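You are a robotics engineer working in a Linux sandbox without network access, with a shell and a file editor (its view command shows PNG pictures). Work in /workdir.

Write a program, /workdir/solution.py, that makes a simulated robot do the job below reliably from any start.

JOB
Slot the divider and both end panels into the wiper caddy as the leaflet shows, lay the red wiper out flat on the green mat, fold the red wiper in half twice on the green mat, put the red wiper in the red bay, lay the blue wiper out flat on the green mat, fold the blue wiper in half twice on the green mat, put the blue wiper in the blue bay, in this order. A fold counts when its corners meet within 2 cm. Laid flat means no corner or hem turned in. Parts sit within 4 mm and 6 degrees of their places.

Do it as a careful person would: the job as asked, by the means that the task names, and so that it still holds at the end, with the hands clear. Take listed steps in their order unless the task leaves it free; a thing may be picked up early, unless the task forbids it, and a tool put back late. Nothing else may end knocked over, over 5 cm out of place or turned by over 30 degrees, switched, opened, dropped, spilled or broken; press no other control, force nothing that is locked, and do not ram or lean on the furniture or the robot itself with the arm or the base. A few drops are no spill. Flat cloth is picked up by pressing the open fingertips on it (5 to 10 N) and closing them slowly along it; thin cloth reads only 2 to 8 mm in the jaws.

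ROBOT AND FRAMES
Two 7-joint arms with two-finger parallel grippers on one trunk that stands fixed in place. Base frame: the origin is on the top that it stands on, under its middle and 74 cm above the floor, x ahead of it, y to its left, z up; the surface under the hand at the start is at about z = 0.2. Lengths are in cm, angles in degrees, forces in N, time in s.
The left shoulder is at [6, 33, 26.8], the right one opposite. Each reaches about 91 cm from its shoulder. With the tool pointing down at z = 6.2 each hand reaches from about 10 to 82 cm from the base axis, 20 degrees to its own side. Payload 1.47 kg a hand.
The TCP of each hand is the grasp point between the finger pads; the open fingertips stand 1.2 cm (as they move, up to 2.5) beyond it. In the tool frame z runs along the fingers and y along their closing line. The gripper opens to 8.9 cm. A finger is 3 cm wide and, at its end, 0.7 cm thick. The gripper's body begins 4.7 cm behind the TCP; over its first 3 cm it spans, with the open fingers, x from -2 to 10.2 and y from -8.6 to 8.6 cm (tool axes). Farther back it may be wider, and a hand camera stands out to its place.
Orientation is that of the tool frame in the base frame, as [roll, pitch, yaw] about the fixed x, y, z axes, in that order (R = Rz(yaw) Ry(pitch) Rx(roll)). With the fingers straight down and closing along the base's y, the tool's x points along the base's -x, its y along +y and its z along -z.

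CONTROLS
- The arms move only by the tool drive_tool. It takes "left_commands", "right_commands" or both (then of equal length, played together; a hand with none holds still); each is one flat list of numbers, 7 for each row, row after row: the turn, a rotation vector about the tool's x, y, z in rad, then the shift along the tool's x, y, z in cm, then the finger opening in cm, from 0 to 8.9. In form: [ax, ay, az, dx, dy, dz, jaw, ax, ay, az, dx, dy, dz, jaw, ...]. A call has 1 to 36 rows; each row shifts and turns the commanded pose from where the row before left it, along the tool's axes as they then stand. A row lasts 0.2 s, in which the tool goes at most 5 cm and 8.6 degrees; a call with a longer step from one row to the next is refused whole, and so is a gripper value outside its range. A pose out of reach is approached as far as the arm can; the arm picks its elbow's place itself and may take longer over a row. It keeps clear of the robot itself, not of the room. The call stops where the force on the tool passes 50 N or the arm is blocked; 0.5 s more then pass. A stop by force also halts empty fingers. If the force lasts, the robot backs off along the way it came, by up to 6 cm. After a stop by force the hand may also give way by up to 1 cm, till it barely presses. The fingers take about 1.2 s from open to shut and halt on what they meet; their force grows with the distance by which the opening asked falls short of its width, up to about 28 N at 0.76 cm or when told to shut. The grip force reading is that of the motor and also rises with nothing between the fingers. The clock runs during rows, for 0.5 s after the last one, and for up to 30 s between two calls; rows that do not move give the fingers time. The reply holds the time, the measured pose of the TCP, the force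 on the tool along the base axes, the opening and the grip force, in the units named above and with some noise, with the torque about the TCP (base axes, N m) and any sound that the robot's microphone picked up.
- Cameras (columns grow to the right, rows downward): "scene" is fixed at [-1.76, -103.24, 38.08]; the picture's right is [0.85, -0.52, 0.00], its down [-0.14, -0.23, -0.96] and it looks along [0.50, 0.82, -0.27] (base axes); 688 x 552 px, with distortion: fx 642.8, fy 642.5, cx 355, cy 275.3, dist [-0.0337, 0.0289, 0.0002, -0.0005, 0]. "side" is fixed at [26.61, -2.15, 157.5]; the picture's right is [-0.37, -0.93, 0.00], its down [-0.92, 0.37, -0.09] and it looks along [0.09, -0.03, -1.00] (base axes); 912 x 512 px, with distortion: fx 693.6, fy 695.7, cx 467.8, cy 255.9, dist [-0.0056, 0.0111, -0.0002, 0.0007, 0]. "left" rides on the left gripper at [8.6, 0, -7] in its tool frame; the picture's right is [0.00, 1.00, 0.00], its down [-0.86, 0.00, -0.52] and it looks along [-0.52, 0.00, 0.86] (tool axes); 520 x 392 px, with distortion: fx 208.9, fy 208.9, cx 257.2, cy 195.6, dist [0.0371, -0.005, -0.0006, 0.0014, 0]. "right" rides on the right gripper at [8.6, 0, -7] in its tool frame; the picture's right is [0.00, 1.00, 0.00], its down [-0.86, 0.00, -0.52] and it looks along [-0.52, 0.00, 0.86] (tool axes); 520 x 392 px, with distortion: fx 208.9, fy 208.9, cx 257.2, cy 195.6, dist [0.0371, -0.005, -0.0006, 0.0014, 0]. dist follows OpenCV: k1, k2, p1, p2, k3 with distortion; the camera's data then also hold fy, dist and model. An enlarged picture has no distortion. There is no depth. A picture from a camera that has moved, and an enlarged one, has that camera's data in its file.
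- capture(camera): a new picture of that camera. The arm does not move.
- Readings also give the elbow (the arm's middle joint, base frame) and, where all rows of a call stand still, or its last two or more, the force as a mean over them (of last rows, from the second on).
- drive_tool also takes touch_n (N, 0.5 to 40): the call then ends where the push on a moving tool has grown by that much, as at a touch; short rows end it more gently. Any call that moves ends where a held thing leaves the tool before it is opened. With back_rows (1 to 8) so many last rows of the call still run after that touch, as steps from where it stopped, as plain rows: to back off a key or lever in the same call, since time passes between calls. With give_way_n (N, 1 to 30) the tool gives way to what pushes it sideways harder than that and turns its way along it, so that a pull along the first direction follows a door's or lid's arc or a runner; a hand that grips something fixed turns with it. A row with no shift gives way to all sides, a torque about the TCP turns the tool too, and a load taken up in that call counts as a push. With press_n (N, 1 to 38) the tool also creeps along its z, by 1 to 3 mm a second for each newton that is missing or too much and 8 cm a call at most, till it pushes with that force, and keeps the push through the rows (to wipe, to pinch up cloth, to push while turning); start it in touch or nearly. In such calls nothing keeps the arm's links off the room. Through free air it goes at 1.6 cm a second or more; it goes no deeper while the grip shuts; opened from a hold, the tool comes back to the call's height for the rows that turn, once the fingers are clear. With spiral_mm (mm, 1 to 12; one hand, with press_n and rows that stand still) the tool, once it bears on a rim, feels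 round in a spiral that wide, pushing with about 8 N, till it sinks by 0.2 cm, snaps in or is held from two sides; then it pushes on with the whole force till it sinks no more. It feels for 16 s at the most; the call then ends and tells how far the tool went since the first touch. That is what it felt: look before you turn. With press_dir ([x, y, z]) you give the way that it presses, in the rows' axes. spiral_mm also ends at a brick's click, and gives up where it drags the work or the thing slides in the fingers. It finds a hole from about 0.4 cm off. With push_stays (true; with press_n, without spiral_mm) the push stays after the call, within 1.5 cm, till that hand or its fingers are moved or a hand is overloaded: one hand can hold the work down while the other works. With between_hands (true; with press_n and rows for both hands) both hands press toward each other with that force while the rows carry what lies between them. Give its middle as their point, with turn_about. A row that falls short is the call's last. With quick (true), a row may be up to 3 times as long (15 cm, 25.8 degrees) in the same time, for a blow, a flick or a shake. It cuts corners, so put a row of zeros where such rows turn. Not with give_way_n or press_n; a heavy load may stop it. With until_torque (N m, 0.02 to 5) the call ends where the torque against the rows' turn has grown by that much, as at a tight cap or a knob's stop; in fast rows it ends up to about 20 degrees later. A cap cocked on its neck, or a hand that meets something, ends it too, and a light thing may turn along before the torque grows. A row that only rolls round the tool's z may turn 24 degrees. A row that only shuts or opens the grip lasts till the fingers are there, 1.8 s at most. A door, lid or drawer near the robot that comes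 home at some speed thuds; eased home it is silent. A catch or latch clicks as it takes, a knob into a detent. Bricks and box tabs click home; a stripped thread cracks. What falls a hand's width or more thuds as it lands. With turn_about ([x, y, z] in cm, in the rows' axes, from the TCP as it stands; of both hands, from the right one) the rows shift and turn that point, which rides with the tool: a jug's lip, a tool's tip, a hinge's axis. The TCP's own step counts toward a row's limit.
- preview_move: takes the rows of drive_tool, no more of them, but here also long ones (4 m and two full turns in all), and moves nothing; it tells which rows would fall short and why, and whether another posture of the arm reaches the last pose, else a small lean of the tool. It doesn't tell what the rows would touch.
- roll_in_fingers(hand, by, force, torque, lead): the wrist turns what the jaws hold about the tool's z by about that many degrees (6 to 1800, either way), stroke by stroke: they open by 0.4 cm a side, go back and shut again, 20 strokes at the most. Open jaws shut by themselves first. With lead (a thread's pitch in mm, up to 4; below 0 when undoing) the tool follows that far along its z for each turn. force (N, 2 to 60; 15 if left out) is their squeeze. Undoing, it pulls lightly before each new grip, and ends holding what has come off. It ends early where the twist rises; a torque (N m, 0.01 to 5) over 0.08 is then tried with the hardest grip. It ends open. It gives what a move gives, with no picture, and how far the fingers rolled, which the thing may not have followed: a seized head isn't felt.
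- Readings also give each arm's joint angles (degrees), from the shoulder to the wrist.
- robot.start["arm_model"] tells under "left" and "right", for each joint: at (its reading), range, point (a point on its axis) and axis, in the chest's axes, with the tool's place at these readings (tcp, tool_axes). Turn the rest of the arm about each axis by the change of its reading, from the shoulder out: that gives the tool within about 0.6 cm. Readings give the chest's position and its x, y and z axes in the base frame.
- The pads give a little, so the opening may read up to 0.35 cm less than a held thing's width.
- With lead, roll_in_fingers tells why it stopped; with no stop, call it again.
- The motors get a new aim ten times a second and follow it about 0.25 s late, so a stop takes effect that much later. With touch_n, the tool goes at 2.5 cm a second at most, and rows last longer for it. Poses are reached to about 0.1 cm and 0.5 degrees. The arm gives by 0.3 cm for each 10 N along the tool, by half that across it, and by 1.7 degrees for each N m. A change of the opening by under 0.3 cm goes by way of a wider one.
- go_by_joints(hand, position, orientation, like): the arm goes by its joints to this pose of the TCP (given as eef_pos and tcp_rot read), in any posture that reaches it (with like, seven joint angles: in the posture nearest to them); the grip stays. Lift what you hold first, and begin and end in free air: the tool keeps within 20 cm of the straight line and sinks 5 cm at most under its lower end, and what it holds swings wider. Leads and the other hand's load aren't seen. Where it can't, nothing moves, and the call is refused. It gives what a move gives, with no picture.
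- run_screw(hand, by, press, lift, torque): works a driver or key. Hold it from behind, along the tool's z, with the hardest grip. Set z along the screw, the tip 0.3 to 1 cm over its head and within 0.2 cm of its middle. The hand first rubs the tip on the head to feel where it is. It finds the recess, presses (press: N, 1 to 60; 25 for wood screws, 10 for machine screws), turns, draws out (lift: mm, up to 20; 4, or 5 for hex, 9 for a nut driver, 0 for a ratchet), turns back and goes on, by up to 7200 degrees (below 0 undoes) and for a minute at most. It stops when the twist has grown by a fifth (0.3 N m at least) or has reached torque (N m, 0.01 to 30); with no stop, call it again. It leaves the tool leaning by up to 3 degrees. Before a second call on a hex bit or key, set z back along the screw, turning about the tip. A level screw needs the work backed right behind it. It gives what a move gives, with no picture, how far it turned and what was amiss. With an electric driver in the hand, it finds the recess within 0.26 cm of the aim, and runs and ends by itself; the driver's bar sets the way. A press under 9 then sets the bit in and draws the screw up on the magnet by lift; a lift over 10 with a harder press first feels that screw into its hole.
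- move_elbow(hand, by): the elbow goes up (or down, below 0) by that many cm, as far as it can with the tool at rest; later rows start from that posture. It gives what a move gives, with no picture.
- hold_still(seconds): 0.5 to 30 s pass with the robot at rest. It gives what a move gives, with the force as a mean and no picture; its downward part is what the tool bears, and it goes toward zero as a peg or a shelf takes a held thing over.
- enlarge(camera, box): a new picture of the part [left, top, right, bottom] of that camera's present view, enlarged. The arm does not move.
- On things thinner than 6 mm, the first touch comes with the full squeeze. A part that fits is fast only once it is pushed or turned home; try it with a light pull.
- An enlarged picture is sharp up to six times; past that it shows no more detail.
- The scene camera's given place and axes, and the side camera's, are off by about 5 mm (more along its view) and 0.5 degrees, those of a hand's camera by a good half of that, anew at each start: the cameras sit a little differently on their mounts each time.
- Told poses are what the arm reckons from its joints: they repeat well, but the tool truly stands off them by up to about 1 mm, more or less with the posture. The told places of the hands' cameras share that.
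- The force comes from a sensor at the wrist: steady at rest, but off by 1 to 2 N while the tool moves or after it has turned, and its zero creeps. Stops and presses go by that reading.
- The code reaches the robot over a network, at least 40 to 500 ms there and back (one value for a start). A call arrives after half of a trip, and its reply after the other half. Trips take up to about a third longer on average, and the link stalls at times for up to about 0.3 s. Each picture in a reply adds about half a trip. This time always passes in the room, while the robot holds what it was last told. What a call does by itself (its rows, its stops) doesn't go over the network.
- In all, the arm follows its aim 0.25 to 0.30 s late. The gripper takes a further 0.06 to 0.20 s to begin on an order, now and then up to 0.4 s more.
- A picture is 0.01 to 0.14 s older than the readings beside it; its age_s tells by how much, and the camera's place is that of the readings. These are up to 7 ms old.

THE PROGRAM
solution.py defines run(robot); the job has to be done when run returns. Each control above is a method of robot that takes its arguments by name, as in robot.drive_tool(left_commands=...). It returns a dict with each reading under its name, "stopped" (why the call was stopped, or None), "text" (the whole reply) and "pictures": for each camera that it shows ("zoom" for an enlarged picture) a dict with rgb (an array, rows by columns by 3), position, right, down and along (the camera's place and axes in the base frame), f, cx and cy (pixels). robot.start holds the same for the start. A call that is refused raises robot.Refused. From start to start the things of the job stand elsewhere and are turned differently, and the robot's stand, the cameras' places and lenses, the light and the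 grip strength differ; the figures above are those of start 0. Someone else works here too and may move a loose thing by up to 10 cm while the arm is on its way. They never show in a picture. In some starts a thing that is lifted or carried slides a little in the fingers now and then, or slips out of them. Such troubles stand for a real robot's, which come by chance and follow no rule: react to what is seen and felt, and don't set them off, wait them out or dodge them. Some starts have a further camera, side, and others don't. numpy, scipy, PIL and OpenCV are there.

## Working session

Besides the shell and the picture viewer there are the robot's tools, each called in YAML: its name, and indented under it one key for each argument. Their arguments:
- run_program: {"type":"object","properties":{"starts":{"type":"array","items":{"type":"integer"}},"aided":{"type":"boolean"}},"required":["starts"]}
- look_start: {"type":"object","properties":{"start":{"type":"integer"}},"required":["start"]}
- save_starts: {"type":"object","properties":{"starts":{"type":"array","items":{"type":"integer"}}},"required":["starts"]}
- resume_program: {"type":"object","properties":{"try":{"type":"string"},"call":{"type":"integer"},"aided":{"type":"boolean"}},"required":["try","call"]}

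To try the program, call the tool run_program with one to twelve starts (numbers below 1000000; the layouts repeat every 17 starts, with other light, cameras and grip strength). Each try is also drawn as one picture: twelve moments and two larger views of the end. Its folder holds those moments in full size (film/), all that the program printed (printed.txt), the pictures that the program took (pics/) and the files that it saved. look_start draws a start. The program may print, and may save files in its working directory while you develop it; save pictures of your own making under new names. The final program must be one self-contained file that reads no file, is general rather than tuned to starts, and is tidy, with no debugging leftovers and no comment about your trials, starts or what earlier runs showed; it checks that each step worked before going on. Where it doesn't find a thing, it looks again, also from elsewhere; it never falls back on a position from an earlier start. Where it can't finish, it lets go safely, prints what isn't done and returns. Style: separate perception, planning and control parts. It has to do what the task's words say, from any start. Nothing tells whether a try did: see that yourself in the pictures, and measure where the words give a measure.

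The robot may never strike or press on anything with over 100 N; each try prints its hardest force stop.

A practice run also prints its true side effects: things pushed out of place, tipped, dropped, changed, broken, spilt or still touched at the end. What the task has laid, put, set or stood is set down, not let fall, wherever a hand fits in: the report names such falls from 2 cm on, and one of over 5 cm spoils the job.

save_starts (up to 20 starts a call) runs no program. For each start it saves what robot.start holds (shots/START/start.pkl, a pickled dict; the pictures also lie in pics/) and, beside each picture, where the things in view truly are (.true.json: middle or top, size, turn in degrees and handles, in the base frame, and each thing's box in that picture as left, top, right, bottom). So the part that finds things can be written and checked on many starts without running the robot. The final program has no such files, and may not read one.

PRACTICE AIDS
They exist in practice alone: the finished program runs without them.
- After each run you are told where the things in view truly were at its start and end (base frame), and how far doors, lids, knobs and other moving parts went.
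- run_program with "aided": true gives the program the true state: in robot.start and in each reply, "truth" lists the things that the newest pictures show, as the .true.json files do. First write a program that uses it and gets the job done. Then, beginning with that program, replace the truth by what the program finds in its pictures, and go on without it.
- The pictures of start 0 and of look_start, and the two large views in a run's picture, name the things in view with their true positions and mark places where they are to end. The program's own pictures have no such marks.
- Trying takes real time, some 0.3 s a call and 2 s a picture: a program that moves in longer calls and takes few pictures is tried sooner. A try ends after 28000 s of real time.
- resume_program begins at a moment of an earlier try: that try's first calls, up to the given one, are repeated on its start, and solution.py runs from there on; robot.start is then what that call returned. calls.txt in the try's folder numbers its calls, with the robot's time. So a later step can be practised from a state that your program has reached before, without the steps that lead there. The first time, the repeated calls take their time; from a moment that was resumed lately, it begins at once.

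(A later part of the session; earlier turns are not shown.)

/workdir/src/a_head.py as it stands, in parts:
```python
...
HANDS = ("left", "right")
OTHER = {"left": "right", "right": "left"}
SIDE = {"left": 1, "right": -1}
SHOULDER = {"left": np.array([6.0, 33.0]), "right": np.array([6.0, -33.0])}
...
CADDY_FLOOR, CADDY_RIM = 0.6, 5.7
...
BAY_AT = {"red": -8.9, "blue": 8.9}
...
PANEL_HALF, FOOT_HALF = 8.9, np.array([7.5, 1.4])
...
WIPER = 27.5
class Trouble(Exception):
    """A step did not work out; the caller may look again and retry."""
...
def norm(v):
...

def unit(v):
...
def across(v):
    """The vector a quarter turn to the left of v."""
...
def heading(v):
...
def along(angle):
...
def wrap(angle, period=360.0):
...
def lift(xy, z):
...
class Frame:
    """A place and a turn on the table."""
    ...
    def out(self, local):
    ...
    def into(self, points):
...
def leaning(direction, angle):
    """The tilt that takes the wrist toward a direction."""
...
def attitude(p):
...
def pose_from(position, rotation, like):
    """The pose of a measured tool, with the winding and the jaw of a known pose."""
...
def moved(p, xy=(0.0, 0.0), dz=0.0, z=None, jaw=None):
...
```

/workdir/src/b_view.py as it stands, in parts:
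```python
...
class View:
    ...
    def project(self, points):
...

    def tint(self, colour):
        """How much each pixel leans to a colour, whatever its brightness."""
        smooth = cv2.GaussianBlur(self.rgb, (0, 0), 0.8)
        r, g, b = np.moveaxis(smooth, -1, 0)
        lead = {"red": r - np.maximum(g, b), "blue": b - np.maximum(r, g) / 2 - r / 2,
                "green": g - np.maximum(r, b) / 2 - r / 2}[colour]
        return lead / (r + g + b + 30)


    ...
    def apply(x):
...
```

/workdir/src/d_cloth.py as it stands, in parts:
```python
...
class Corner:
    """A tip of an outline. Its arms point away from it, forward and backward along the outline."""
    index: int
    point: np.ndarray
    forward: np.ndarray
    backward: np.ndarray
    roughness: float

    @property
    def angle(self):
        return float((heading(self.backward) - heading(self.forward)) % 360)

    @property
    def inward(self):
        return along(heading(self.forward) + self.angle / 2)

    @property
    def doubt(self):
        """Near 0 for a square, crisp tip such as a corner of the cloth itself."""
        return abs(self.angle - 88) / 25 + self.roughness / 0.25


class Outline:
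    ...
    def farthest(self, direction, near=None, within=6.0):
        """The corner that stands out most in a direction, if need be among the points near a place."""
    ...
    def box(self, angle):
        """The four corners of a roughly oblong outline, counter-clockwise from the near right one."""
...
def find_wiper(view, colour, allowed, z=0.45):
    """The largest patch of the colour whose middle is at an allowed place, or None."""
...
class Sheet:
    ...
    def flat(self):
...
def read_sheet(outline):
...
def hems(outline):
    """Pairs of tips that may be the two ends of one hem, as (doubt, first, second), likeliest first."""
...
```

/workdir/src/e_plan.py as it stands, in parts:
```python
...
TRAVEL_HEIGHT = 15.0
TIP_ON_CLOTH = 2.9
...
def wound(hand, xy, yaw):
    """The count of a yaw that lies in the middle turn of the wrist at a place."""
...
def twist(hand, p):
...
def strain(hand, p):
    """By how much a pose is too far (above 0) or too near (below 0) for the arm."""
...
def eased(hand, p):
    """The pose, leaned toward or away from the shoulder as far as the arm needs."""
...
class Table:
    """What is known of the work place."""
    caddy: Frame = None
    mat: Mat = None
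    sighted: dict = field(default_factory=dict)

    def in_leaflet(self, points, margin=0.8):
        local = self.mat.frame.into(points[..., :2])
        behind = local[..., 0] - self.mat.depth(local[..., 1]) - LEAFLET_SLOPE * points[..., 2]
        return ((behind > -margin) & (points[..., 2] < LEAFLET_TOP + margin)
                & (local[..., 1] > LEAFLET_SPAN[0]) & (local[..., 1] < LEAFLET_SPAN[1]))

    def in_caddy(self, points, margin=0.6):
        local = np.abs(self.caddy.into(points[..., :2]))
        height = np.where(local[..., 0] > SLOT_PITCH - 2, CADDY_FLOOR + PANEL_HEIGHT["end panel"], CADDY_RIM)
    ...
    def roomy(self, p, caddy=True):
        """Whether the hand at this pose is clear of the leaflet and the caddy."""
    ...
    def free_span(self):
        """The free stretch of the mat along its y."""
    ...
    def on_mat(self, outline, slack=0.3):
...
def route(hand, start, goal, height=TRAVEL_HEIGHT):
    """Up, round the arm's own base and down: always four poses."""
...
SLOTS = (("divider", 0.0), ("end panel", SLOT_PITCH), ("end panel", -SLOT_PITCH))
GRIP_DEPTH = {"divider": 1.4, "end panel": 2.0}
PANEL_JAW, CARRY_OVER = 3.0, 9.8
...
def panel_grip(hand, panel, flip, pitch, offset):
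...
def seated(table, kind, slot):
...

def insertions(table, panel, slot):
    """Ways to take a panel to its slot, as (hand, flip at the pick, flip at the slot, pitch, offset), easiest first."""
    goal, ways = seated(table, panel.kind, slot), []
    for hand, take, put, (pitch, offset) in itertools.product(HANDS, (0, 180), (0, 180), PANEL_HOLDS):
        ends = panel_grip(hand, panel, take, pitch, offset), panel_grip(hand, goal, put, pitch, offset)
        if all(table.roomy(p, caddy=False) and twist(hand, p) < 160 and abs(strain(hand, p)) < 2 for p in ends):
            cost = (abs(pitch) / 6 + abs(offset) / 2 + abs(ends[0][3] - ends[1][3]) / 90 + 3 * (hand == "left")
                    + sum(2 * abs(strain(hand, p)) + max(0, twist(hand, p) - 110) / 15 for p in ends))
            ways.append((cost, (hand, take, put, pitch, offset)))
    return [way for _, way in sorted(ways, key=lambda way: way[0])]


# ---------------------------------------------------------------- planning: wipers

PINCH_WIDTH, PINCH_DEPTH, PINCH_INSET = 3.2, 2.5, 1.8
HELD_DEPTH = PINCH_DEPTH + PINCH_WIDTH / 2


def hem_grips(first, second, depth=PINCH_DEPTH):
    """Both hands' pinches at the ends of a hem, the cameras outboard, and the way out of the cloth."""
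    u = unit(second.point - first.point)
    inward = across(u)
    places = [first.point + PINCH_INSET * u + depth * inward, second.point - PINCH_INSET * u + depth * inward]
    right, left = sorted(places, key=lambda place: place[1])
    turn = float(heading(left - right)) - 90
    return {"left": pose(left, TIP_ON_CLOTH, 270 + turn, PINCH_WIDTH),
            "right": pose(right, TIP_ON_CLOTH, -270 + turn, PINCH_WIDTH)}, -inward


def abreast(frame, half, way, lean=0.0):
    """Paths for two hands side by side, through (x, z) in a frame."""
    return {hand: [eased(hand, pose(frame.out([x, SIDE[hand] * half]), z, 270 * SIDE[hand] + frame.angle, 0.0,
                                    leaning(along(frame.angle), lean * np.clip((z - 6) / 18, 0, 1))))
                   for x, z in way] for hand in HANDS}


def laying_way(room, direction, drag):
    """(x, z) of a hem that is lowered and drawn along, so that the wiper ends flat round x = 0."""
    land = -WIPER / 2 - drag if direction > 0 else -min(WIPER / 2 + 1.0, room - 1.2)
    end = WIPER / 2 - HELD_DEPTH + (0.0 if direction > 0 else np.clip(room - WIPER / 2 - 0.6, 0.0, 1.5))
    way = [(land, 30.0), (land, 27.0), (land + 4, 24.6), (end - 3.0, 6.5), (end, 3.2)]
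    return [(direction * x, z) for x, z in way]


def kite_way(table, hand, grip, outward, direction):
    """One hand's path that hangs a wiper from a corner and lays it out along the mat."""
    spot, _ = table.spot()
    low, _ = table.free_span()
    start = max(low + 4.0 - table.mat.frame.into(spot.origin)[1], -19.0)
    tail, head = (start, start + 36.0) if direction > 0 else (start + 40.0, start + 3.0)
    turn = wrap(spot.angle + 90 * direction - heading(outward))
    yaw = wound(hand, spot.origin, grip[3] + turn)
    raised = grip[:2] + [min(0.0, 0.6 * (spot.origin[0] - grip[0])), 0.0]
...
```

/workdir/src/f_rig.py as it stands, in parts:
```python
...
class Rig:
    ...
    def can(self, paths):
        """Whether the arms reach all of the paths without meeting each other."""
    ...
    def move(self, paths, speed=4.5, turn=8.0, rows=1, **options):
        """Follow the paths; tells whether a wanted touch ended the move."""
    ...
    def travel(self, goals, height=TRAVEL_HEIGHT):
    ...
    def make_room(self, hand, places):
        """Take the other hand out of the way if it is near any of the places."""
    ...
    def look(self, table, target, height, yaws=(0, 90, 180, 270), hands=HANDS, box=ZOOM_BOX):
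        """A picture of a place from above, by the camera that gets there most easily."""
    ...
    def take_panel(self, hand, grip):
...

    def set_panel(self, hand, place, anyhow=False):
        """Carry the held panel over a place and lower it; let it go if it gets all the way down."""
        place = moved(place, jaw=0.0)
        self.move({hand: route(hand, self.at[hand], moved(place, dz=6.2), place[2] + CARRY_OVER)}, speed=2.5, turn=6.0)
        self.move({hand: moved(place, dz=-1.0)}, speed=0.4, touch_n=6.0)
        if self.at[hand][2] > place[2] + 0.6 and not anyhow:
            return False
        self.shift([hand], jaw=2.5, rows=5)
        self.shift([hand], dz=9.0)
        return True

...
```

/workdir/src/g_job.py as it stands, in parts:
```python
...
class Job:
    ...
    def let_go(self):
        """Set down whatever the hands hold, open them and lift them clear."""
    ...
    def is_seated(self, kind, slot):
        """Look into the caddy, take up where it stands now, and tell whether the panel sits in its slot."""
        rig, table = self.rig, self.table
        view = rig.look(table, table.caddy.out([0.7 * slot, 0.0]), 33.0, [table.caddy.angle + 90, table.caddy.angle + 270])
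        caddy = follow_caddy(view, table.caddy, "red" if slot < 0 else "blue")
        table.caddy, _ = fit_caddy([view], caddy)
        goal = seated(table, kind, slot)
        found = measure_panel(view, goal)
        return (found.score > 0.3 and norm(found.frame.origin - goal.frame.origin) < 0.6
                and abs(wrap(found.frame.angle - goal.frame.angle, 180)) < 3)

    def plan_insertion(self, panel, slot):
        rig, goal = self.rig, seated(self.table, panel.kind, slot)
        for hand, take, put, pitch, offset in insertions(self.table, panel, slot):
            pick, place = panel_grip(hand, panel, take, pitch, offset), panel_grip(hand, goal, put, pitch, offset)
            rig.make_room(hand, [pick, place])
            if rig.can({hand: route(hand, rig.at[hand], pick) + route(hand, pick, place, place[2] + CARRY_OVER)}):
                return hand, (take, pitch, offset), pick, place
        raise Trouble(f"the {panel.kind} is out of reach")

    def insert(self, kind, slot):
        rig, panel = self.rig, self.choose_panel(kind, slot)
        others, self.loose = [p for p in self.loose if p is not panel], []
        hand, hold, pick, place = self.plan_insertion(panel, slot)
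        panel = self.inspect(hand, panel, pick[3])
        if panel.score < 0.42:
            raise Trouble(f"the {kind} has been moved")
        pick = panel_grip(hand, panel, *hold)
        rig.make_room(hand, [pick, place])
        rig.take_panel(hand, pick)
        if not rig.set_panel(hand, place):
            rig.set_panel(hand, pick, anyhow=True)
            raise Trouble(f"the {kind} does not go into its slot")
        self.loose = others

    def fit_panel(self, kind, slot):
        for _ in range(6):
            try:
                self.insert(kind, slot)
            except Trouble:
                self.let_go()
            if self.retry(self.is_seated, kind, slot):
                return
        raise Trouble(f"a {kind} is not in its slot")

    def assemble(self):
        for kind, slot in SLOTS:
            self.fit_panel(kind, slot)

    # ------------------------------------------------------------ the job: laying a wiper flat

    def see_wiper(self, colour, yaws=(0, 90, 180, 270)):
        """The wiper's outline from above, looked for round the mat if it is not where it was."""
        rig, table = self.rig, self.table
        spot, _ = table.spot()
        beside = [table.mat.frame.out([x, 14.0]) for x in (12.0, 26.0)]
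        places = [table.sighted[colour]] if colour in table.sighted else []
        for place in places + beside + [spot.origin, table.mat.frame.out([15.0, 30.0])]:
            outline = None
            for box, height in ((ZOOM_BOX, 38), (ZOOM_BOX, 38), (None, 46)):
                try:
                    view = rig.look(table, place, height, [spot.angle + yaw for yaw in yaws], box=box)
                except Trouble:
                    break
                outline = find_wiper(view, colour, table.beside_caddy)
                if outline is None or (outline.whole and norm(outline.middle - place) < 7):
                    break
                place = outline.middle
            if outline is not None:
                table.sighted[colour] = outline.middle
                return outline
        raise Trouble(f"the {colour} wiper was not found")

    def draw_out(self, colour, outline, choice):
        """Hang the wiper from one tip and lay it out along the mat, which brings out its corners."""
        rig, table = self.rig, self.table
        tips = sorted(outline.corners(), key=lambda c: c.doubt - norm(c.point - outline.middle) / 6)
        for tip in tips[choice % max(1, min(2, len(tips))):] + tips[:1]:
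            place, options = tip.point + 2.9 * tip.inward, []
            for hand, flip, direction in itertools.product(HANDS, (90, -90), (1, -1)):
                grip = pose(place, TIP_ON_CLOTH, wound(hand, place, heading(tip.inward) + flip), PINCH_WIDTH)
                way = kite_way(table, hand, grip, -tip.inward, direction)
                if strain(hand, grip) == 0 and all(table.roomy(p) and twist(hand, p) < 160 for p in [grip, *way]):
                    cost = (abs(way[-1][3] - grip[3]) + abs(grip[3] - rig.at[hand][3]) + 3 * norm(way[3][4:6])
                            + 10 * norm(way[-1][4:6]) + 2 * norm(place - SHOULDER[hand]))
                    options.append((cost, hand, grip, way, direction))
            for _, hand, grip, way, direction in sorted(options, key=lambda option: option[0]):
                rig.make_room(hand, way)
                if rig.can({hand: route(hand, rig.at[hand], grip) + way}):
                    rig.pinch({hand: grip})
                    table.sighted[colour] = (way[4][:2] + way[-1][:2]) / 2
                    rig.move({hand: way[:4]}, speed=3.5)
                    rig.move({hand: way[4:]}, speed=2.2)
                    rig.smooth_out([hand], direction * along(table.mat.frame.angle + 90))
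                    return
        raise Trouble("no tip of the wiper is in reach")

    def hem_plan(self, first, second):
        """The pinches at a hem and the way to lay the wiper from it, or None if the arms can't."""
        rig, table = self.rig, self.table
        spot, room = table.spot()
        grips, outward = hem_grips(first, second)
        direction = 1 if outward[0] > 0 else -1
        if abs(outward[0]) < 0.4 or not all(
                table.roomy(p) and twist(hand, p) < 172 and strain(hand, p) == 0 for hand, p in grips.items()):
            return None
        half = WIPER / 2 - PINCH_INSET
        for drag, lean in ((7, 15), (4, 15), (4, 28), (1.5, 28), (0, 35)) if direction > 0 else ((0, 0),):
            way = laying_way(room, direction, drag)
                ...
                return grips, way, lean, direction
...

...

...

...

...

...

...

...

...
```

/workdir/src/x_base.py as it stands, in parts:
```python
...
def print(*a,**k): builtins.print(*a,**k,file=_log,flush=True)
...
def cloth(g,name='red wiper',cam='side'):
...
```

```bash
cd /workdir && mkdir -p old && cp -r src old/src_026 && python - <<'E'
import re
p='src/e_plan.py'; s=open(p).read()
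s=s.replace('GRIP_DEPTH = {"divider": 1.4, "end panel": 2.0}','GRIP_DEPTH = {"divider": 0.5, "end panel": 2.0}')
s=s.replace('''def insertions(table, panel, slot):''','''def way_into_slot(place, goal, end):
    """Dip one lower corner of the panel into the slot, draw it up to the wall, level the panel and lower it."""
    u = end * along(goal.frame.angle)
    corner, rim, way = lift(goal.frame.origin + PANEL_HALF * u, goal.floor), CADDY_RIM - CADDY_FLOOR, []
    for angle, slide, height in ((6, -0.35, rim + 1.0), (6, -0.35, rim - 0.6), (6, 0.18, rim - 0.6),
                                 (0, 0.25, rim - 0.6), (0, 0.2, -1.0)):
        turn = Rotation.from_rotvec(lift(leaning(u, angle), 0), degrees=True)
        position = corner + turn.apply(place[:3] - corner) + lift(slide * u, height)
        way.append(pose_from(position, turn * attitude(place), moved(place, jaw=0.0)))
    return way


def insertions(table, panel, slot):''')
i=s.index('# ---------------------------------------------------------------- planning: wipers')
s=s[:i]+'''# ---------------------------------------------------------------- planning: wipers

TIP = 2.5
PINCH_INSET = 1.8
HEM_PINCH, TIP_PINCH, END_PINCH = (4.0, 3.0), (4.6, 3.5), (4.0, 3.0)
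BACK_STEP = 2.0
STRIP, STRIP_LEAN = 1.0, 16.0
SPINE_PINCH = (5.2, 4.0)
BAY_WAY = ((-13.0, 23.0), (-12.0, 16.0), (-4.0, 12.0), (2.0, 9.0), (4.6, 6.5), (4.0, 4.9))


def fingertips_at(hand, xy, z, yaw, jaw, tilt=(0.0, 0.0)):
    """A pose, leaned as far as the arm needs, with the fingertips where an upright hand would have them."""
    p = eased(hand, pose(xy, z, yaw, jaw, tilt))
    p[:3] -= TIP * (attitude(p).apply([0, 0, 1.0]) + [0, 0, 1])
    p[2] += np.sin(np.radians(norm(p[4:6])))
    return p


@dataclass
class Pinch:
    """Where the jaws shut on a wiper, which way its edge lies from there, and how far off that is."""
    place: np.ndarray
    outward: np.ndarray
    width: float
    depth: float
    splay: float = 0.0

    @property
    def held(self):
        """How much cloth lies between the inner finger and the edge."""
        return self.depth + self.width / 2


def hem_pinch(point, u, inward, size, inset=PINCH_INSET, splay=0.0):
    return Pinch(point + inset * u + size[1] * inward, -inward, *size, splay)


def tip_pinch(tip):
    return Pinch(tip.point + TIP_PINCH[1] * tip.inward, -tip.inward, *TIP_PINCH)


def pair_pinches(first, second):
    """Pinches at two tips: across the edge between them where that is a hem, else across the tip."""
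    u = unit(second.point - first.point)
    return [hem_pinch(tip.point, way, across(u), HEM_PINCH) if tip.angle > 68 and arm @ way > 0.92 else tip_pinch(tip)
            for tip, arm, way in ((first, first.forward, u), (second, second.backward, -u))]


@dataclass
class Hold:
    """Both hands on one edge of a wiper. Its frame has y along that edge."""
    frame: Frame
    pinches: dict
    yaws: dict
    spread: float = 0.0

    def offset(self, hand):
        y = self.frame.into(self.pinches[hand].place)[1]
        return y + np.sign(y) * self.spread

    def pose(self, hand, frame, x, z, jaw=0.0, lean=0.0):
        y = self.offset(hand)
        tilt = (leaning(along(frame.angle + 90), np.sign(y) * self.pinches[hand].splay)
                + leaning(along(frame.angle), lean * np.clip((z - 6) / 18, 0, 1)))
        return fingertips_at(hand, frame.out([x, y]), z, self.yaws[hand] + frame.angle - self.frame.angle, jaw, tilt)

    def paths(self, frame, way, lean=0.0):
        """The hands' paths that take the held edge through (x, z) in a frame."""
        return {hand: [self.pose(hand, frame, x, z, lean=lean) for x, z in way] for hand in HANDS}

    def grips(self):
        return {hand: self.pose(hand, self.frame, self.frame.into(pinch.place)[0], TIP_ON_CLOTH, pinch.width)
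                for hand, pinch in self.pinches.items()}

    def lifting(self, frame, x, lean=0.0):
        """From the pinch to hanging free over a place."""
        between = Frame((self.frame.origin + frame.origin) / 2, (self.frame.angle + frame.angle) / 2)
        return {hand: [self.pose(hand, *stage, lean=lean) for stage in
                       ((self.frame, 0.0, 7.0), (between, 0.0, 18.0), (frame, 0.0, 30.0), (frame, x, 30.0))]
                for hand in HANDS}

    def outward(self, frame):
        return {hand: along(heading(pinch.outward) + frame.angle - self.frame.angle) for hand, pinch in self.pinches.items()}

    def gap(self):
        return abs(self.offset("left") - self.offset("right"))


def holds(frame, pinches):
    """The holds with these pinches, those with the cameras outboard first."""
    options = []
    for hand, pinch in pinches.items():
        outboard = frame.angle - 90 * np.sign(frame.into(pinch.place)[1])
        yaws = [wound(hand, frame.origin, heading(pinch.outward) + flip) for flip in (90, -90)]
        options.append([yaw for yaw in sorted(yaws, key=lambda yaw: abs(wrap(yaw - outboard)))
                        if abs(wrap(yaw - outboard)) < 125])
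    return [Hold(frame, pinches, dict(zip(pinches, yaws))) for yaws in itertools.product(*options)]


def abreast(pinches):
    """The holds with the hands side by side."""
    right, left = sorted(pinches, key=lambda pinch: pinch.place[1])
    frame = Frame((left.place + right.place) / 2, float(heading(left.place - right.place)) - 90)
    return holds(frame, {"left": left, "right": right})


def laying_way(room, direction, held, drag, reach):
    """(x, z) of an edge that is lowered and drawn along, and how far it is still to slide once it is down.

    The last step goes back a little, so that the cloth beyond the fingers comes to lie outward, not under.
    """
    if direction > 0:
        land, end = -WIPER / 2 - drag, reach - held
    else:
        land = -min(WIPER / 2 + 1.0, room - 1.2)
        end = land + WIPER + drag - held
    slide = BACK_STEP + 1.8
    end -= slide
    way = [(land, 30.0), (land, 26.5), (land + 4, 24.0), (end + BACK_STEP - 2.5, 9.0), (end + BACK_STEP, 6.0), (end, 3.2)]
    return [(direction * x, z) for x, z in way], slide


def kite_way(table, hand, grip, outward, direction):
    """One hand's path that hangs a wiper from a corner and lays it out along the mat."""
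    spot, _ = table.spot()
    low, _ = table.free_span()
    start = max(low + 4.0 - table.mat.frame.into(spot.origin)[1], -21.0)
    tail, head = (start, start + 37.0) if direction > 0 else (start + 40.0, start + 2.5)
    turn = wrap(spot.angle + 90 * direction - heading(outward))
    yaw = wound(hand, spot.origin, grip[3] + turn)
    raised = grip[:2] + [min(0.0, 0.6 * (spot.origin[0] - grip[0])), 0.0]
    way = [(grip[:2], 8.0, grip[3]), (raised, 30.0, grip[3]), ([spot.origin[0], raised[1]], 44.0, (grip[3] + yaw) / 2),
           (spot.out([0, tail - direction]), 44.0, yaw), (spot.out([0, tail]), 37.0, yaw),
           (spot.out([0, tail + 8 * direction]), 31.0, yaw), (spot.out([0, head - 2 * direction]), 8.0, yaw),
           (spot.out([0, head]), 6.0, yaw), (spot.out([0, head - direction]), 3.2, yaw)]
    return [eased(hand, pose(xy, z, a, 0.0)) for xy, z, a in way]


FOLD_OUT = ((0.0, 26.5), (4.0, 24.5), (14.5, 21.2), (24.7, 12.3), (16.7, 12.0))
FOLD_BACK = ((5.0, 11.0), (2.0, 8.0), (-0.8, 5.2), (0.0, 3.4))


def edge_frame(first, second):
    """The frame of the edge between two corners that follow each other, with x into the cloth."""
    return Frame((first.point + second.point) / 2, float(heading(second.point - first.point)) + 90)


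def hem_holds(first, second):
    frame, u = edge_frame(first, second), unit(second.point - first.point)
    frame.angle = wrap(frame.angle)
    return holds(frame, {"left": hem_pinch(first.point, u, across(u), HEM_PINCH),
                         "right": hem_pinch(second.point, -u, across(u), HEM_PINCH)})


def end_holds(first, second):
    """Holds on a short end of a wiper folded once. The near hand leans outward, so that its fingers
    bear on the strip of the lower layer that shows there and pinch up both layers."""
    frame = edge_frame(first, second)
    frame.angle = wrap(frame.angle)
    near, far = sorted((first.point, second.point), key=lambda point: point[0])
    u, inward = unit(far - near), along(frame.angle)
    pinches = (hem_pinch(near, u, inward, END_PINCH, STRIP_INSET, STRIP_LEAN),
               hem_pinch(far, -u, inward, END_PINCH, splay=8.0))
    return [hold for order in (HANDS, HANDS[::-1]) for hold in holds(frame, dict(zip(order, pinches)))]


STRIP_INSET = 1.4


def stowing_ways(table, colour, spine, outward):
    """One hand's grip on the middle of a folded wiper's spine and its way into the bay, easiest first."""
    width, depth = SPINE_PINCH
    place, options = spine - (depth - width / 2) * outward, []
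    for hand, flip, side in itertools.product(HANDS, (90, -90), (90, -90)):
        yaw = wound(hand, place, heading(outward) + flip)
        bay = Frame(table.caddy.out([BAY_AT[colour], 0.0]), table.caddy.angle + side)
        turned = wound(hand, bay.origin, bay.angle + flip)
        grip = fingertips_at(hand, place, TIP_ON_CLOTH, yaw, width, leaning(outward, 2.5))
        shut = spine - depth * outward
        way = [fingertips_at(hand, shut + s * outward, z, yaw, 0.0) for s, z in ((0.5, 6.0), (1.0, 23.0))]
        way += [fingertips_at(hand, bay.out([s, 0.0]), z, turned, 0.0) for s, z in BAY_WAY]
        if table.roomy(grip) and all(twist(hand, p) < 165 and table.roomy(p, caddy=False) for p in [grip, *way]):
            cost = abs(turned - yaw) + 10 * norm(way[-1][4:6]) + 10 * norm(grip[4:6]) + twist(hand, way[-1]) / 4
            options.append((cost + norm(bay.origin - SHOULDER[hand]), hand, grip, way, along(bay.angle)))
    return [option[1:] for option in sorted(options, key=lambda option: option[0])]
'''
open(p,'w').write(s)

p='src/f_rig.py'; s=open(p).read()
i=s.index('    def set_panel('); 
s=s[:i]+'''    def release_panel(self, hand):
        self.shift([hand], jaw=2.5, rows=5)
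        self.shift([hand], dz=9.0)

    def carry_panel(self, hand, goal, height):
        self.move({hand: route(hand, self.at[hand], goal, height)}, speed=2.5, turn=6.0)

    def slot_panel(self, hand, way):
        """Take the held panel along its way into a slot; tells whether it got all the way down."""
        self.carry_panel(hand, way[0], way[-1][2] + 1.0 + CARRY_OVER)
        if self.move({hand: way[1]}, speed=0.3, touch_n=4.0):
            return False
        self.move({hand: way[2]}, rows=4, touch_n=8.0)
        self.move({hand: way[3]}, turn=1.0)
        self.move({hand: way[4]}, speed=0.4, touch_n=6.0)
        return self.at[hand][2] < way[4][2] + 1.6

    def stand_panel(self, hand, place):
        """Stand the held panel on the table again."""
        self.carry_panel(hand, moved(place, dz=3.0, jaw=0.0), place[2] + CARRY_OVER)
        self.move({hand: moved(place, dz=-1.0, jaw=0.0)}, speed=0.4, touch_n=8.0)
        self.release_panel(hand)

    # ------------------------------------------------------------ control: cloth in the fingers

    def touch_down(self, grips, force=7.0):
        """Set the open fingertips on the cloth and press."""
        self.travel({hand: moved(p, dz=6.0) for hand, p in grips.items()})
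        self.move({hand: [moved(p, dz=1.5), p] for hand, p in grips.items()}, speed=2.5, rows=2)
        self.shift(grips, rows=3, press_n=force, press_dir=None)

    def pinch(self, grips):
        self.touch_down(grips)
        self.shift(grips, dz=-0.01, jaw=0.0, press_n=7.0)
        self.check_pinch(grips)

    def sweep_up(self, hand, grip, outward):
        """Pinch with the inner finger at rest, so that the outer one pushes all layers of an edge up against it."""
        self.touch_down({hand: grip})
        shut = moved(self.at[hand], -outward * grip[6] / 2, jaw=0.0)
        shut[4:6] += leaning(outward, 2.5)
        self.move({hand: shut}, rows=10, press_n=7.0)
        self.shift([hand], rows=2)
        self.check_pinch([hand])

    def check_pinch(self, hands):
        self.shift(hands, dz=1.0, rows=3)
        if not all(self.holds(hand) for hand in hands):
            raise Trouble("the pinch missed the cloth")

    def tauten(self, most, force=2.0):
        """Draw the hands apart till the cloth between them pulls; gives how far each one went."""
        gap = self.at["left"][:2] - self.at["right"][:2]
        self.move({hand: moved(self.at[hand], SIDE[hand] * most * unit(gap)) for hand in HANDS}, speed=0.3, touch_n=force)
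        return (norm(self.at["left"][:2] - self.at["right"][:2]) - norm(gap)) / 2 - 0.1

    def smooth_out(self, outward, width, slide=None):
        """Open on the mat, the inner finger at rest, so that the outer one irons the pinch flat."""
        self.shift(outward, rows=3, press_n=4.0)
        self.move({hand: moved(self.at[hand], way * width / 2, jaw=width) for hand, way in outward.items()},
                  rows=10, press_n=4.0)
        if slide is not None:
            self.shift(outward, slide, speed=0.5, press_n=4.0)
        self.shift(outward, dz=6.0)

    def stroke(self, starts, ways):
        """Slide the uppermost layer of cloth with the fingertips."""
        self.touch_down(starts, force=4.0)
        self.move({hand: moved(self.at[hand], ways[hand]) for hand in starts}, speed=0.6, press_n=4.0)
        self.shift(starts, dz=6.0)
'''
s=s.replace(", press_dir=None","")
open(p,'w').write(s)

p='src/g_job.py'; s=open(p).read()
s=s.replace('''    def plan_insertion(self, panel, slot):
        rig, goal = self.rig, seated(self.table, panel.kind, slot)
        for hand, take, put, pitch, offset in insertions(self.table, panel, slot):
            pick, place = panel_grip(hand, panel, take, pitch, offset), panel_grip(hand, goal, put, pitch, offset)
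            rig.make_room(hand, [pick, place])
            if rig.can({hand: route(hand, rig.at[hand], pick) + route(hand, pick, place, place[2] + CARRY_OVER)}):
                return hand, (take, pitch, offset), pick, place
''','''    def plan_insertion(self, panel, slot, ends):
        rig, goal = self.rig, seated(self.table, panel.kind, slot)
        for (hand, take, put, pitch, offset), end in itertools.product(insertions(self.table, panel, slot), ends):
            pick, place = panel_grip(hand, panel, take, pitch, offset), panel_grip(hand, goal, put, pitch, offset)
            way = way_into_slot(place, goal, end)
            rig.make_room(hand, [pick, place])
            if rig.can({hand: route(hand, rig.at[hand], pick) + route(hand, pick, way[0], place[2] + CARRY_OVER) + way[1:]}):
                return hand, (take, pitch, offset), pick, way
''')
s=s.replace("def insert(self, kind, slot):","def insert(self, kind, slot, ends):")
s=s.replace("hand, hold, pick, place = self.plan_insertion(panel, slot)","hand, hold, pick, way = self.plan_insertion(panel, slot, ends)")
s=s.replace('''        rig.make_room(hand, [pick, place])
        rig.take_panel(hand, pick)
        if not rig.set_panel(hand, place):
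            rig.set_panel(hand, pick, anyhow=True)
            raise Trouble(f"the {kind} does not go into its slot")
''','''        rig.make_room(hand, [pick, way[0]])
        rig.take_panel(hand, pick)
        if not rig.slot_panel(hand, way):
            rig.stand_panel(hand, pick)
            raise Trouble(f"the {kind} does not go into its slot")
        rig.release_panel(hand)
''')
s=s.replace('''        for _ in range(6):
            try:
                self.insert(kind, slot)''','''        for ends in ((1, -1), (-1, 1)) * 3:
            try:
                self.insert(kind, slot, ends)''')
s=s.replace("0.7 * slot","0.5 * slot")
i=s.index('    # ------------------------------------------------------------ the job: laying a wiper flat')
s=s[:i]+'''    # ------------------------------------------------------------ the job: laying a wiper flat

    def see_wiper(self, colour):
        """The wiper's outline from above, looked for round the mat if it is not where it was."""
        rig, table = self.rig, self.table
        spot, _ = table.spot()
        beside = [table.mat.frame.out([x, 14.0]) for x in (12.0, 26.0)]
        places = [table.sighted[colour]] if colour in table.sighted else []
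        for place in places + beside + [spot.origin, table.mat.frame.out([15.0, 30.0])]:
            outline = None
            for height in (40, 40, 48):
                try:
                    view = rig.look(table, place, height, spot.angle + np.arange(0, 360, 90), box=None)
                except Trouble:
                    break
                outline = find_wiper(view, colour, table.beside_caddy)
                if outline is None:
                    break
                if outline.whole and norm(outline.middle - place) < 8:
                    outline = find_wiper(rig.view(view.hand, view.box_round(outline)), colour, table.beside_caddy) or outline
                    break
                place = outline.middle
            if outline is not None:
                table.sighted[colour] = outline.middle
                return outline
        raise Trouble(f"the {colour} wiper was not found")

    def workable(self, grips, paths):
        """Whether both hands get to their grips and along their paths."""
        rig, table = self.rig, self.table
        poses = [(hand, p) for hand in HANDS for p in [grips[hand], *paths[hand]]]
        if not all(table.roomy(p) and twist(hand, p) < 174 for hand, p in poses):
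            return False
        return rig.can({hand: route(hand, rig.at[hand], moved(grips[hand], dz=6.0)) + [grips[hand]] + paths[hand]
                        for hand in HANDS})

    def stand_by(self, grips):
        """Both hands over the mat, well apart, turned as for their grips."""
        spot, _ = self.table.spot()
        self.rig.travel({hand: eased(hand, pose(spot.out([0.0, 19.0 * SIDE[hand]]), 18.0, p[3], p[6])) for hand, p in grips.items()})

    def draw_out(self, colour, tips):
        """Hang the wiper from one tip and lay it out along the mat; gives the way to the end that trailed."""
        rig, table = self.rig, self.table
        for pinch in map(tip_pinch, tips):
            options = []
            for hand, flip, direction in itertools.product(HANDS, (90, -90), (1, -1)):
                yaw = wound(hand, pinch.place, heading(pinch.outward) + flip)
                grip = pose(pinch.place, TIP_ON_CLOTH, yaw, pinch.width)
                way = kite_way(table, hand, grip, pinch.outward, direction)
                if strain(hand, grip) == 0 and all(table.roomy(p) and twist(hand, p) < 160 for p in [grip, *way]):
                    cost = (abs(way[-1][3] - yaw) + abs(yaw - rig.at[hand][3]) + 3 * norm(way[3][4:6])
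                            + 10 * norm(way[-1][4:6]) + 2 * norm(pinch.place - SHOULDER[hand]))
                    options.append((cost, hand, grip, way, direction * along(table.mat.frame.angle + 90)))
            for _, hand, grip, way, ahead in sorted(options, key=lambda option: option[0]):
                rig.make_room(hand, way)
                if rig.can({hand: route(hand, rig.at[hand], grip) + way}):
                    rig.pinch({hand: grip})
                    table.sighted[colour], table.trail = (way[4][:2] + way[-1][:2]) / 2, None
                    rig.move({hand: way[:4]}, speed=3.5)
                    rig.move({hand: way[4:]}, speed=2.2)
                    rig.smooth_out({hand: ahead}, pinch.width - 0.4, 1.5 * ahead)
                    table.trail = -ahead
                    return
        raise Trouble("no tip of the wiper is in reach")

    def plan_spread(self, first, second):
        """The hold on two tips and the way to lay the wiper from them, or None if the arms can't."""
        spot, room = self.table.spot()
        outward = -across(second.point - first.point)
        is_hem = norm(outward) < WIPER + 2 and first.angle + second.angle > 110
        direction = -1 if is_hem and outward[0] < 0 else 1
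        styles = ((7, 15), (4, 15), (4, 28), (1.5, 28), (0, 35)) if direction > 0 else ((5, 0), (3, 0), (1, 0))
        for (drag, lean), hold in itertools.product(styles, abreast(pair_pinches(first, second))):
            if abs(hold.frame.angle - spot.angle) > 65:
                break
            held = min(pinch.held for pinch in hold.pinches.values())
            way, slide = laying_way(room, direction, held, drag, WIPER / 2 if is_hem else WIPER / 2 - 2)
            paths = [hold.lifting(spot, way[0][0], lean), hold.paths(spot, way, lean),
                     hold.paths(spot, [(way[-1][0] + direction * (slide + 2), 3.2)])]
            if self.workable(hold.grips(), {hand: sum((part[hand] for part in paths), []) for hand in HANDS}):
                return hold, way, lean, direction * slide * along(spot.angle)
        return None

    def hang(self, hold, frame, x, most, lean=0.0):
        """Let the pinched wiper hang free and taut between the hands."""
        paths = hold.lifting(frame, x, lean)
        self.rig.move({hand: path[:1] for hand, path in paths.items()}, speed=2.0)
        self.rig.move({hand: path[1:] for hand, path in paths.items()}, speed=2.5, turn=5.0)
        hold.spread = self.rig.tauten(most)

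    def spread(self, colour, hold, way, lean, slide):
        rig, table = self.rig, self.table
        spot, _ = table.spot()
        rig.pinch(hold.grips())
        table.sighted[colour], table.trail = spot.origin, None
        self.hang(hold, spot, way[0][0], np.clip((WIPER * 1.3 - hold.gap()) / 2, 1.0, 5.0), lean)
        rig.move(hold.paths(spot, way[1:], lean), speed=1.8)
        rig.smooth_out(hold.outward(spot), min(pinch.width for pinch in hold.pinches.values()) - 0.2, slide)
        table.trail = -unit(slide)

    def slide_sheet(self, colour, sheet, by):
        """Draw an open wiper along by the corners of its leading hem, which also rolls out the trailing one."""
        spot, _ = self.table.spot()
        leading = {"left": 2, "right": 1} if by > 0 else {"left": 3, "right": 0}
        corners = {hand: sheet.corners[k] for hand, k in leading.items()}
        x = np.mean([spot.into(corner.point)[0] for corner in corners.values()]) + by
        y = np.mean([spot.into(corner.point)[1] for corner in corners.values()])
        y -= np.clip(y, -abs(by) / 4, abs(by) / 4)
        starts, ways = {}, {}
        for hand, corner in corners.items():
            place = corner.point + 2.4 * corner.inward
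            starts[hand] = fingertips_at(hand, place, TIP_ON_CLOTH, 270 * SIDE[hand] + spot.angle, 1.0)
            ways[hand] = spot.out([x, y + SIDE[hand] * WIPER / 2]) - corner.point
        if not self.workable(starts, {hand: [moved(starts[hand], ways[hand])] for hand in HANDS}):
            raise Trouble("the hem of the wiper is out of reach")
        self.rig.stroke(starts, ways)
        self.table.sighted[colour] = sheet.frame.origin + by * along(spot.angle)

    def flatten(self, colour, rounds=24):
        """Work on the wiper till it lies flat on the mat; gives it as it lies."""
        table, spreads, slid = self.table, 0, False
        spot, _ = table.spot()
        table.trail = None
        for attempt in range(rounds):
            try:
                outline = self.see_wiper(colour)
                sheet = read_sheet(outline)
                x, y = spot.into(sheet.frame.origin)
                square = sheet.open and abs(sheet.frame.angle - spot.angle) < 12 and abs(y) < 3
                if square and sheet.flat and table.on_mat(outline):
                    return sheet
                if square and sheet.flat and abs(x) > 1:
                    self.slide_sheet(colour, sheet, -x)
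                elif square and table.trail is not None and not slid and sheet.size[1] > WIPER - 1.2:
                    slid = True
                    by = np.clip(2 * (WIPER - sheet.size[0]) + 1.0, 2.0, 6.0)
                    self.slide_sheet(colour, sheet, max(by, -x) if table.trail[0] > 0 else -by)
                else:
                    pairs = tip_pairs(outline, table.trail) if spreads < 6 else []
                    plan = next(filter(None, (self.plan_spread(*pair) for pair in pairs[:4])), None)
                    spreads, slid = spreads + 1 if plan else 0, False
                    if plan:
                        self.spread(colour, *plan)
                    else:
                        self.draw_out(colour, likely_corners(outline, table.trail, attempt))
            except Trouble:
                self.let_go()
        raise Trouble(f"the {colour} wiper does not come to lie flat")

    # ------------------------------------------------------------ the job: folding and stowing

    def landed_end(self, colour, hold, frame, width):
        """The frame of the hanging wiper's lower end, which lies on the mat near the given frame."""
        rig, corners = self.rig, {}
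        rig.shift(HANDS)
        for hand in HANDS:
            side = np.sign(hold.offset(hand))
            view = rig.view(hand if hand in rig.eyes else OTHER[hand], None)
            outline = find_wiper(view, colour, lambda xy: norm(xy - frame.out([8.0, 0.0])) < 30)
            if outline is None:
                raise Trouble("the wiper is not in sight")
            corners[side] = outline.farthest(along(frame.angle + 180 - 45 * side), frame.out([0, side * width / 2]), 8.0)
        if abs(norm(corners[1].point - corners[-1].point) - width) > 2.5:
            raise Trouble("the lower end of the wiper did not land straight")
        landed = edge_frame(corners[1], corners[-1])
        return Frame(landed.origin, frame.angle + wrap(landed.angle - frame.angle))

    def fold(self, colour, options, width, short):
        """Hang the wiper from one end, lay the lower half down and double the upper half back on it."""
        rig = self.rig
        for hold, frame in options:
            paths = hold.lifting(frame, 0.0), hold.paths(frame, FOLD_OUT + ((9.0, 3.4),))
            if self.workable(hold.grips(), {hand: paths[0][hand] + paths[1][hand] for hand in HANDS}):
                break
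        else:
            raise Trouble("the hands do not reach the end of the wiper")
        self.take_end(hold)
        self.table.sighted[colour] = frame.out([12.0, 0.0])
        self.hang(hold, frame, 0.0, 1.5)
        rig.move(hold.paths(frame, FOLD_OUT), speed=1.5)
        end = self.landed_end(colour, hold, Frame(frame.out([6.0, 0.0]), frame.angle), width)
        pinch = hold.pinches["left"]
        rig.move(hold.paths(end, [(pinch.held - 0.3 + short + x, z) for x, z in FOLD_BACK]), speed=1.5)
        rig.smooth_out(hold.outward(end), pinch.width - 0.2)
        self.table.sighted[colour] = end.out([WIPER / 4, 0.0])
        return end

    def take_end(self, hold):
        self.rig.pinch(hold.grips())

    def fold_once(self, colour, sheet):
        spot, room = self.table.spot()
        land = max(-room - 0.5, spot.into([21.0, spot.origin[1]])[0])
        options = [(hold, Frame(spot.out([land + shift, 0.0]), spot.angle))
                   for shift in (0.0, 2.0) for hold in hem_holds(sheet.corners[3], sheet.corners[0])]
        return self.fold(colour, options, WIPER, STRIP)

    def fold_again(self, colour, outline):
        table = self.table
        mat, (low, high) = table.mat.frame, table.free_span()
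        corners = outline.box(outline.turn())
        x, middle = mat.into(outline.middle)[0], mat.into([35.0, 0.0])[1]
        options = []
        for side, first, second in ((1, corners[2], corners[3]), (-1, corners[0], corners[1])):
            y = np.clip(middle + 12 * side, *((low + 28.0, high + 2.0) if side > 0 else (low + 1.0, high - 24.0)))
            frame = Frame(mat.out([x, y]), mat.angle - 90 * side)
            options += [(hold, frame) for hold in end_holds(first, second)]
        return self.fold(colour, options, norm(corners[2].point - corners[3].point), 0.0)

    def stow(self, colour, outline, outward):
        """Take the folded wiper by its spine and lay it into its bay."""
        rig, table = self.rig, self.table
        corners = outline.box(outline.turn())
        first, second = max(zip(corners, corners[1:] + corners[:1]), key=lambda side: (side[0].point + side[1].point) @ outward)
        spine = edge_frame(first, second)
        outward = -along(spine.angle)
        for hand, grip, way, ahead in stowing_ways(table, colour, spine.origin, outward):
            rig.make_room(hand, way)
            if rig.can({hand: route(hand, rig.at[hand], grip) + way}):
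                rig.sweep_up(hand, grip, outward)
                rig.move({hand: way[:2]}, speed=2.0)
                rig.move({hand: way[2:3]}, speed=2.0, turn=5.0)
                rig.move({hand: way[3:]}, speed=1.2)
                rig.shift([hand], 1.2 * ahead, jaw=3.0, rows=5)
                rig.shift([hand], z=TRAVEL_HEIGHT + 3)
                return
        raise Trouble(f"the {colour} bay is out of reach")
'''
open(p,'w').write(s)

p='src/e_plan.py'; s=open(p).read()
s=s.replace('''    sighted: dict = field(default_factory=dict)
''','''    sighted: dict = field(default_factory=dict)
    trail: np.ndarray = None
''')
open(p,'w').write(s)

p='src/b_view.py'; s=open(p).read()
s=s.replace('''    def tint(self, colour):''','''    def box_round(self, outline, margin=14):
        """The part of the picture that holds an outline, shaped like the whole."""
        pixels, size = self.project(lift(outline.points, 0.5)), np.array(self.rgb.shape[1::-1], float)
        half = size * min(0.5, ((np.ptp(pixels, axis=0) / 2 + margin) / size).max())
        middle = np.clip((pixels.min(0) + pixels.max(0)) / 2, half, size - half)
        return [int(v) for v in (*(middle - half), *(middle + half))]

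    def tint(self, colour):''')
open(p,'w').write(s)

p='src/d_cloth.py'; s=open(p).read()
s=s.replace('''    @property
    def open(self):''','''    @property
    def size(self):
        """Its mean length along x and along y."""
        points = self.frame.into([c.point for c in self.corners])
        return np.abs(points).mean(0) * 2

    @property
    def open(self):''')
s+='''

def likely_corners(outline, trail, attempt):
    """The tips, those first that are most likely corners of the cloth; what trailed in a lay is one."""
    def doubt(tip):
        offset = tip.point - outline.middle
        return tip.doubt - norm(offset) / 6 - (0 if trail is None else offset @ trail)

    tips = sorted(outline.corners(), key=doubt)
    return tips[attempt // 2 % 2 if trail is None else 0:] + tips[:1]


def tip_pairs(outline, trail):
    """Pairs of tips to hang the wiper from next, best first."""
    found = hems(outline) if outline.area > 0.42 * WIPER ** 2 else []
    tips = outline.corners()
    if trail is None or len(tips) < 2:
        return [(a, b) for doubt, a, b in found if doubt < 3]
    tail = max(tips, key=lambda tip: tip.point @ trail)
    if abs(trail[0]) > 0.5:
        found = [(doubt + ((tail.point - a.point) @ trail + (tail.point - b.point) @ trail) / 25, a, b) for doubt, a, b in found
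                 if max(a.point @ trail, b.point @ trail) > tail.point @ trail - 3]
        likely = [(a, b) for doubt, a, b in sorted(found, key=lambda hem: hem[0]) if doubt < 7]
    else:
        likely = [(a, b) for doubt, a, b in found if doubt < 2]
    others = sorted(tips, key=lambda tip: -norm(tip.point - tail.point))[:2]
    return likely + [(tail, tip) for tip in others if norm(tip.point - tail.point) > 25]
'''
open(p,'w').write(s)
E
cat tools/mock.py tools/common.py
```

```text
import sys,os,importlib.util; sys.path.insert(0,'/workdir/tools')
from common import *
from scipy.spatial.transform import Rotation as R
os.makedirs('/tmp/mock',exist_ok=True); os.chdir('/tmp/mock')
spec=importlib.util.spec_from_file_location('sol','/workdir/solution.py'); S=importlib.util.module_from_spec(spec); sys.modules['sol']=S; spec.loader.exec_module(S)
class Mock:
    class Refused(Exception): pass
    def __init__(s,i):
        s.start=start(i); s.T=truth(i); s.t=0; s.p={h:np.array(s.start[h+'_eef_pos']) for h in S.HANDS}; s.R={h:R.from_euler('xyz',s.start[h+'_tcp_rot'],degrees=True) for h in S.HANDS}
        s.j={h:8.9 for h in S.HANDS}; s.stage={'red':0,'blue':0}; s.cad=np.array(s.get('wiper caddy')[0]['centre'][:2]); s.cloth={}; s.held=None
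        for c in s.stage: m=np.array(s.get(c+' wiper')[0]['centre'][:2]); s.cloth[c]=m+np.array([[8,-9],[8,-2],[5,5],[-2,9],[-7,2],[-4,-6],[1,-9]])
    def get(s,n): return [t for t in s.T if t['name']==n]
    def reply(s,stop=None):
        r={'t':s.t,'stopped':stop,'text':'t: ','pictures':{}}
        for h in S.HANDS: r.update({h+'_eef_pos':s.p[h].tolist(),h+'_tcp_rot':s.R[h].as_euler('xyz',degrees=True).tolist(),h+'_opening':max(s.j[h],.22),h+'_force':[0,0,0],h+'_moment':[0,0,0],h+'_grip_force':1})
        return r
    def drive_tool(s,**k):
        for h in S.HANDS:
            if h+'_commands' in k:
                rows=np.reshape(k[h+'_commands'],(-1,7)); assert 1<=len(rows)<=36; q=3 if k.get('quick') else 1
                for r in rows:
                    assert np.linalg.norm(r[3:6])<=5*q and np.degrees(np.linalg.norm(r[:3]))<=8.6*q,r
                    s.p[h]=s.p[h]+s.R[h].apply(r[3:6]); s.R[h]=s.R[h]*R.from_rotvec(r[:3])
                    if s.j[h]>0 and r[6]==0 and s.p[h][2]>4: s.held=min([t for t in s.T if t['name'].startswith('caddy ')],key=lambda t:np.linalg.norm(t['centre'][:2]-s.p[h][:2]))
                    if s.held and s.j[h]==0 and r[6]>0: s.held.update(centre=[s.p[h][0],s.cad[1],3],yaw=90,foot_top_z=[.6,0]); s.held=None
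                    s.j[h]=r[6]
        s.t+=.2*len(rows)+.6; return s.reply()
    def preview_move(s,**k): return {'text':'every row is in reach'}
    def pic(s,h,f,cx,cy):
        ax=s.R[h].apply([[0,1,0],[-.857,0,-.515],[-.515,0,.857]]); o=s.p[h]+s.R[h].apply([8.6,0,-7]); im=np.full((392,520,3),110,np.uint8)
        def poly(P,z,col):
            P=np.array(P,float); P=P if P.shape[1]==3 else S.lift(P,z); P=np.concatenate([np.linspace(a,b,20) for a,b in zip(P,np.roll(P,-1,0))]); c=(P-o)@ax.T; c[:,2]=np.maximum(c[:,2],1)
            cv2.fillPoly(im,[np.int32(np.clip(c[:,:2]/c[:,2:]*f+[cx,cy],-9000,9000)*16)],col,cv2.LINE_AA,4)
        Q=np.array([[-1,-1],[1,-1],[1,1],[-1,1]]); poly(s.cad+[5.8,22]+Q*[25.8,32.5],.2,(55,90,60)); poly(s.cad+Q*[19.5,9.3],.6,(125,125,125))
        poly(s.cad+[-8.9,0]+Q*[5.5,6.5],.6,(170,60,50)); poly(s.cad+[8.9,0]+Q*[5.5,6.5],.6,(55,90,150))
        L=s.get('wiper caddy leaflet')[0]; F=S.Frame(np.array(L['centre'][:2]),L['yaw']%180-90); poly(S.lift(F.out(Q*[9.6,21]),[.2,20,20,.2]),0,(200,190,170))
        for t in s.T:
            if t['name'].startswith('caddy '):
                F=S.Frame(np.array(t['centre'][:2]),t['yaw']); z=t['foot_top_z'][0]; H=t['size'][2]; poly(F.out(Q*[7.5,1.4]),z+.25,(190,190,190)); poly(S.lift(F.out(Q*[8.9,0]),[z,z,z+H,z+H]),0,(90,90,90)); poly(F.out(Q*[8.9,.15]),z+H,(230,230,230))
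        for c,col in (('red',(170,60,55)),('blue',(55,90,150))): poly(s.cloth[c],.45,col)
        return dict(rgb=im,position=o,right=ax[0],down=ax[1],along=ax[2],f=f,cx=cx,cy=cy)
    def capture(s,camera): return {'pictures':{camera:s.pic(camera,209,257,196)}}
    def enlarge(s,camera,box): k=520/(box[2]-box[0]); return {'pictures':{'zoom':s.pic(camera,209*k,(257-box[0])*k,(196-box[1])*k)}}
M=Mock(int(sys.argv[1])); Q=np.array([[-1,-1],[1,-1],[1,1],[-1,1.]])
def hook(name,fn,before=False):
    if not hasattr(S.Job,name): return
    f=getattr(S.Job,name)
    def g(self,*a,**k):
        if before: fn(self,a,None)
        r=f(self,*a,**k)
        if not before: fn(self,a,r)
        return r
    setattr(S.Job,name,g)
def setc(c,P): M.cloth[c]=P; M.last=c
sp=lambda j:j.table.spot()[0]
hook('draw_out',lambda j,a,r:setc(a[0],sp(j).out([[0,19],[-9.5,-6],[0,-18],[9.5,-6]])))
hook('spread',lambda j,a,r:setc(a[0],sp(j).out(Q*13.75+[[1,1],[0,0],[0,0],[0,0]])))
hook('tug',lambda j,a,r:setc(M.last,sp(j).out(Q*13.75)))
hook('landed_end',lambda j,a,r:setc(a[0],a[2].out((Q+[1,0])*[7,a[4]]+[a[3],0])),True)
hook('fold_once',lambda j,a,r:setc(a[0],r.out((Q+[1,0])*[6.9,13.75])))
S.run(M); print(open('log.txt').read())
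import pickle,json,glob,numpy as np,cv2
def truth(i):
    seen={}
    for f in glob.glob(f'/workdir/shots/{i}/pics/*.true.json'):
        for t in json.load(open(f))['things']:
            t={k:v for k,v in t.items() if k!='box'}
            seen[json.dumps(t)]=t
    return list(seen.values())
def start(i): return pickle.load(open(f'/workdir/shots/{i}/start.pkl','rb'))
def sheet(ims,cols,path,w=None):
    if w: ims=[cv2.resize(m,(w,int(m.shape[0]*w/m.shape[1])),interpolation=cv2.INTER_AREA if w<m.shape[1] else cv2.INTER_CUBIC) for m in ims]
    H=max(m.shape[0] for m in ims);W=max(m.shape[1] for m in ims)
    rows=(len(ims)+cols-1)//cols
    out=np.zeros((rows*H,cols*W,3),np.uint8)
    for k,m in enumerate(ims):
        if m.ndim==2: m=np.dstack([m]*3)
        out[k//cols*H:k//cols*H+m.shape[0],k%cols*W:k%cols*W+m.shape[1]]=m
    cv2.imwrite(path,out[...,::-1])
```

```bash
cd /workdir && ls runs | head -40; for d in runs/02[0-4]*; do echo $d $(ls $d/pics | grep -c zoom); done
```

```text
002_start0
003_start0
004_start4
005_start0
006_start0
007_start1
007_start12
007_start15
007_start3
007_start6
007_start7
008_start0
009_start0
010_start0
011_start0
012_start0
013_start0
014_start0
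015_start0
016_start0
017_start0
018_start0
019_start0
020_start0
021_start0
022_start0
025_start0
025_start1
025_start12
025_start14
025_start16
025_start2
025_start4
025_start5
025_start6
025_start7
025_start8
025_start9
026_start1
026_start10
runs/020_start0 2
runs/021_start0 10
runs/022_start0 24
```

```bash
cd /workdir && ls runs/022_start0/pics/*.png | xargs -n1 basename | tr '\n' ' '; python - <<'E'
import sys; sys.path[:0]=['/workdir/tools']
from common import *
F=sorted(glob.glob('runs/022_start0/pics/*zoom*.png'))+sorted(glob.glob('runs/021_start0/pics/*zoom*.png'))
ims=[cv2.imread(f)[...,::-1] for f in F]; print(len(ims))
sheet(ims[:12],4,'v/a.png',400)
E
```

```text
200_right.png 201_side.png 210_zoom.png 212_zoom.png 215_zoom.png 218_side.png 219_zoom.png 221_zoom.png 225_side.png 226_zoom.png 235_zoom.png 237_zoom.png 241_zoom.png 244_scene.png 245_scene.png 246_zoom.png 248_side.png 249_left.png 251_side.png 252_zoom.png 256_side.png 257_zoom.png 258_left.png 261_right.png 268_side.png 271_side.png 274_side.png 276_right.png 17
```

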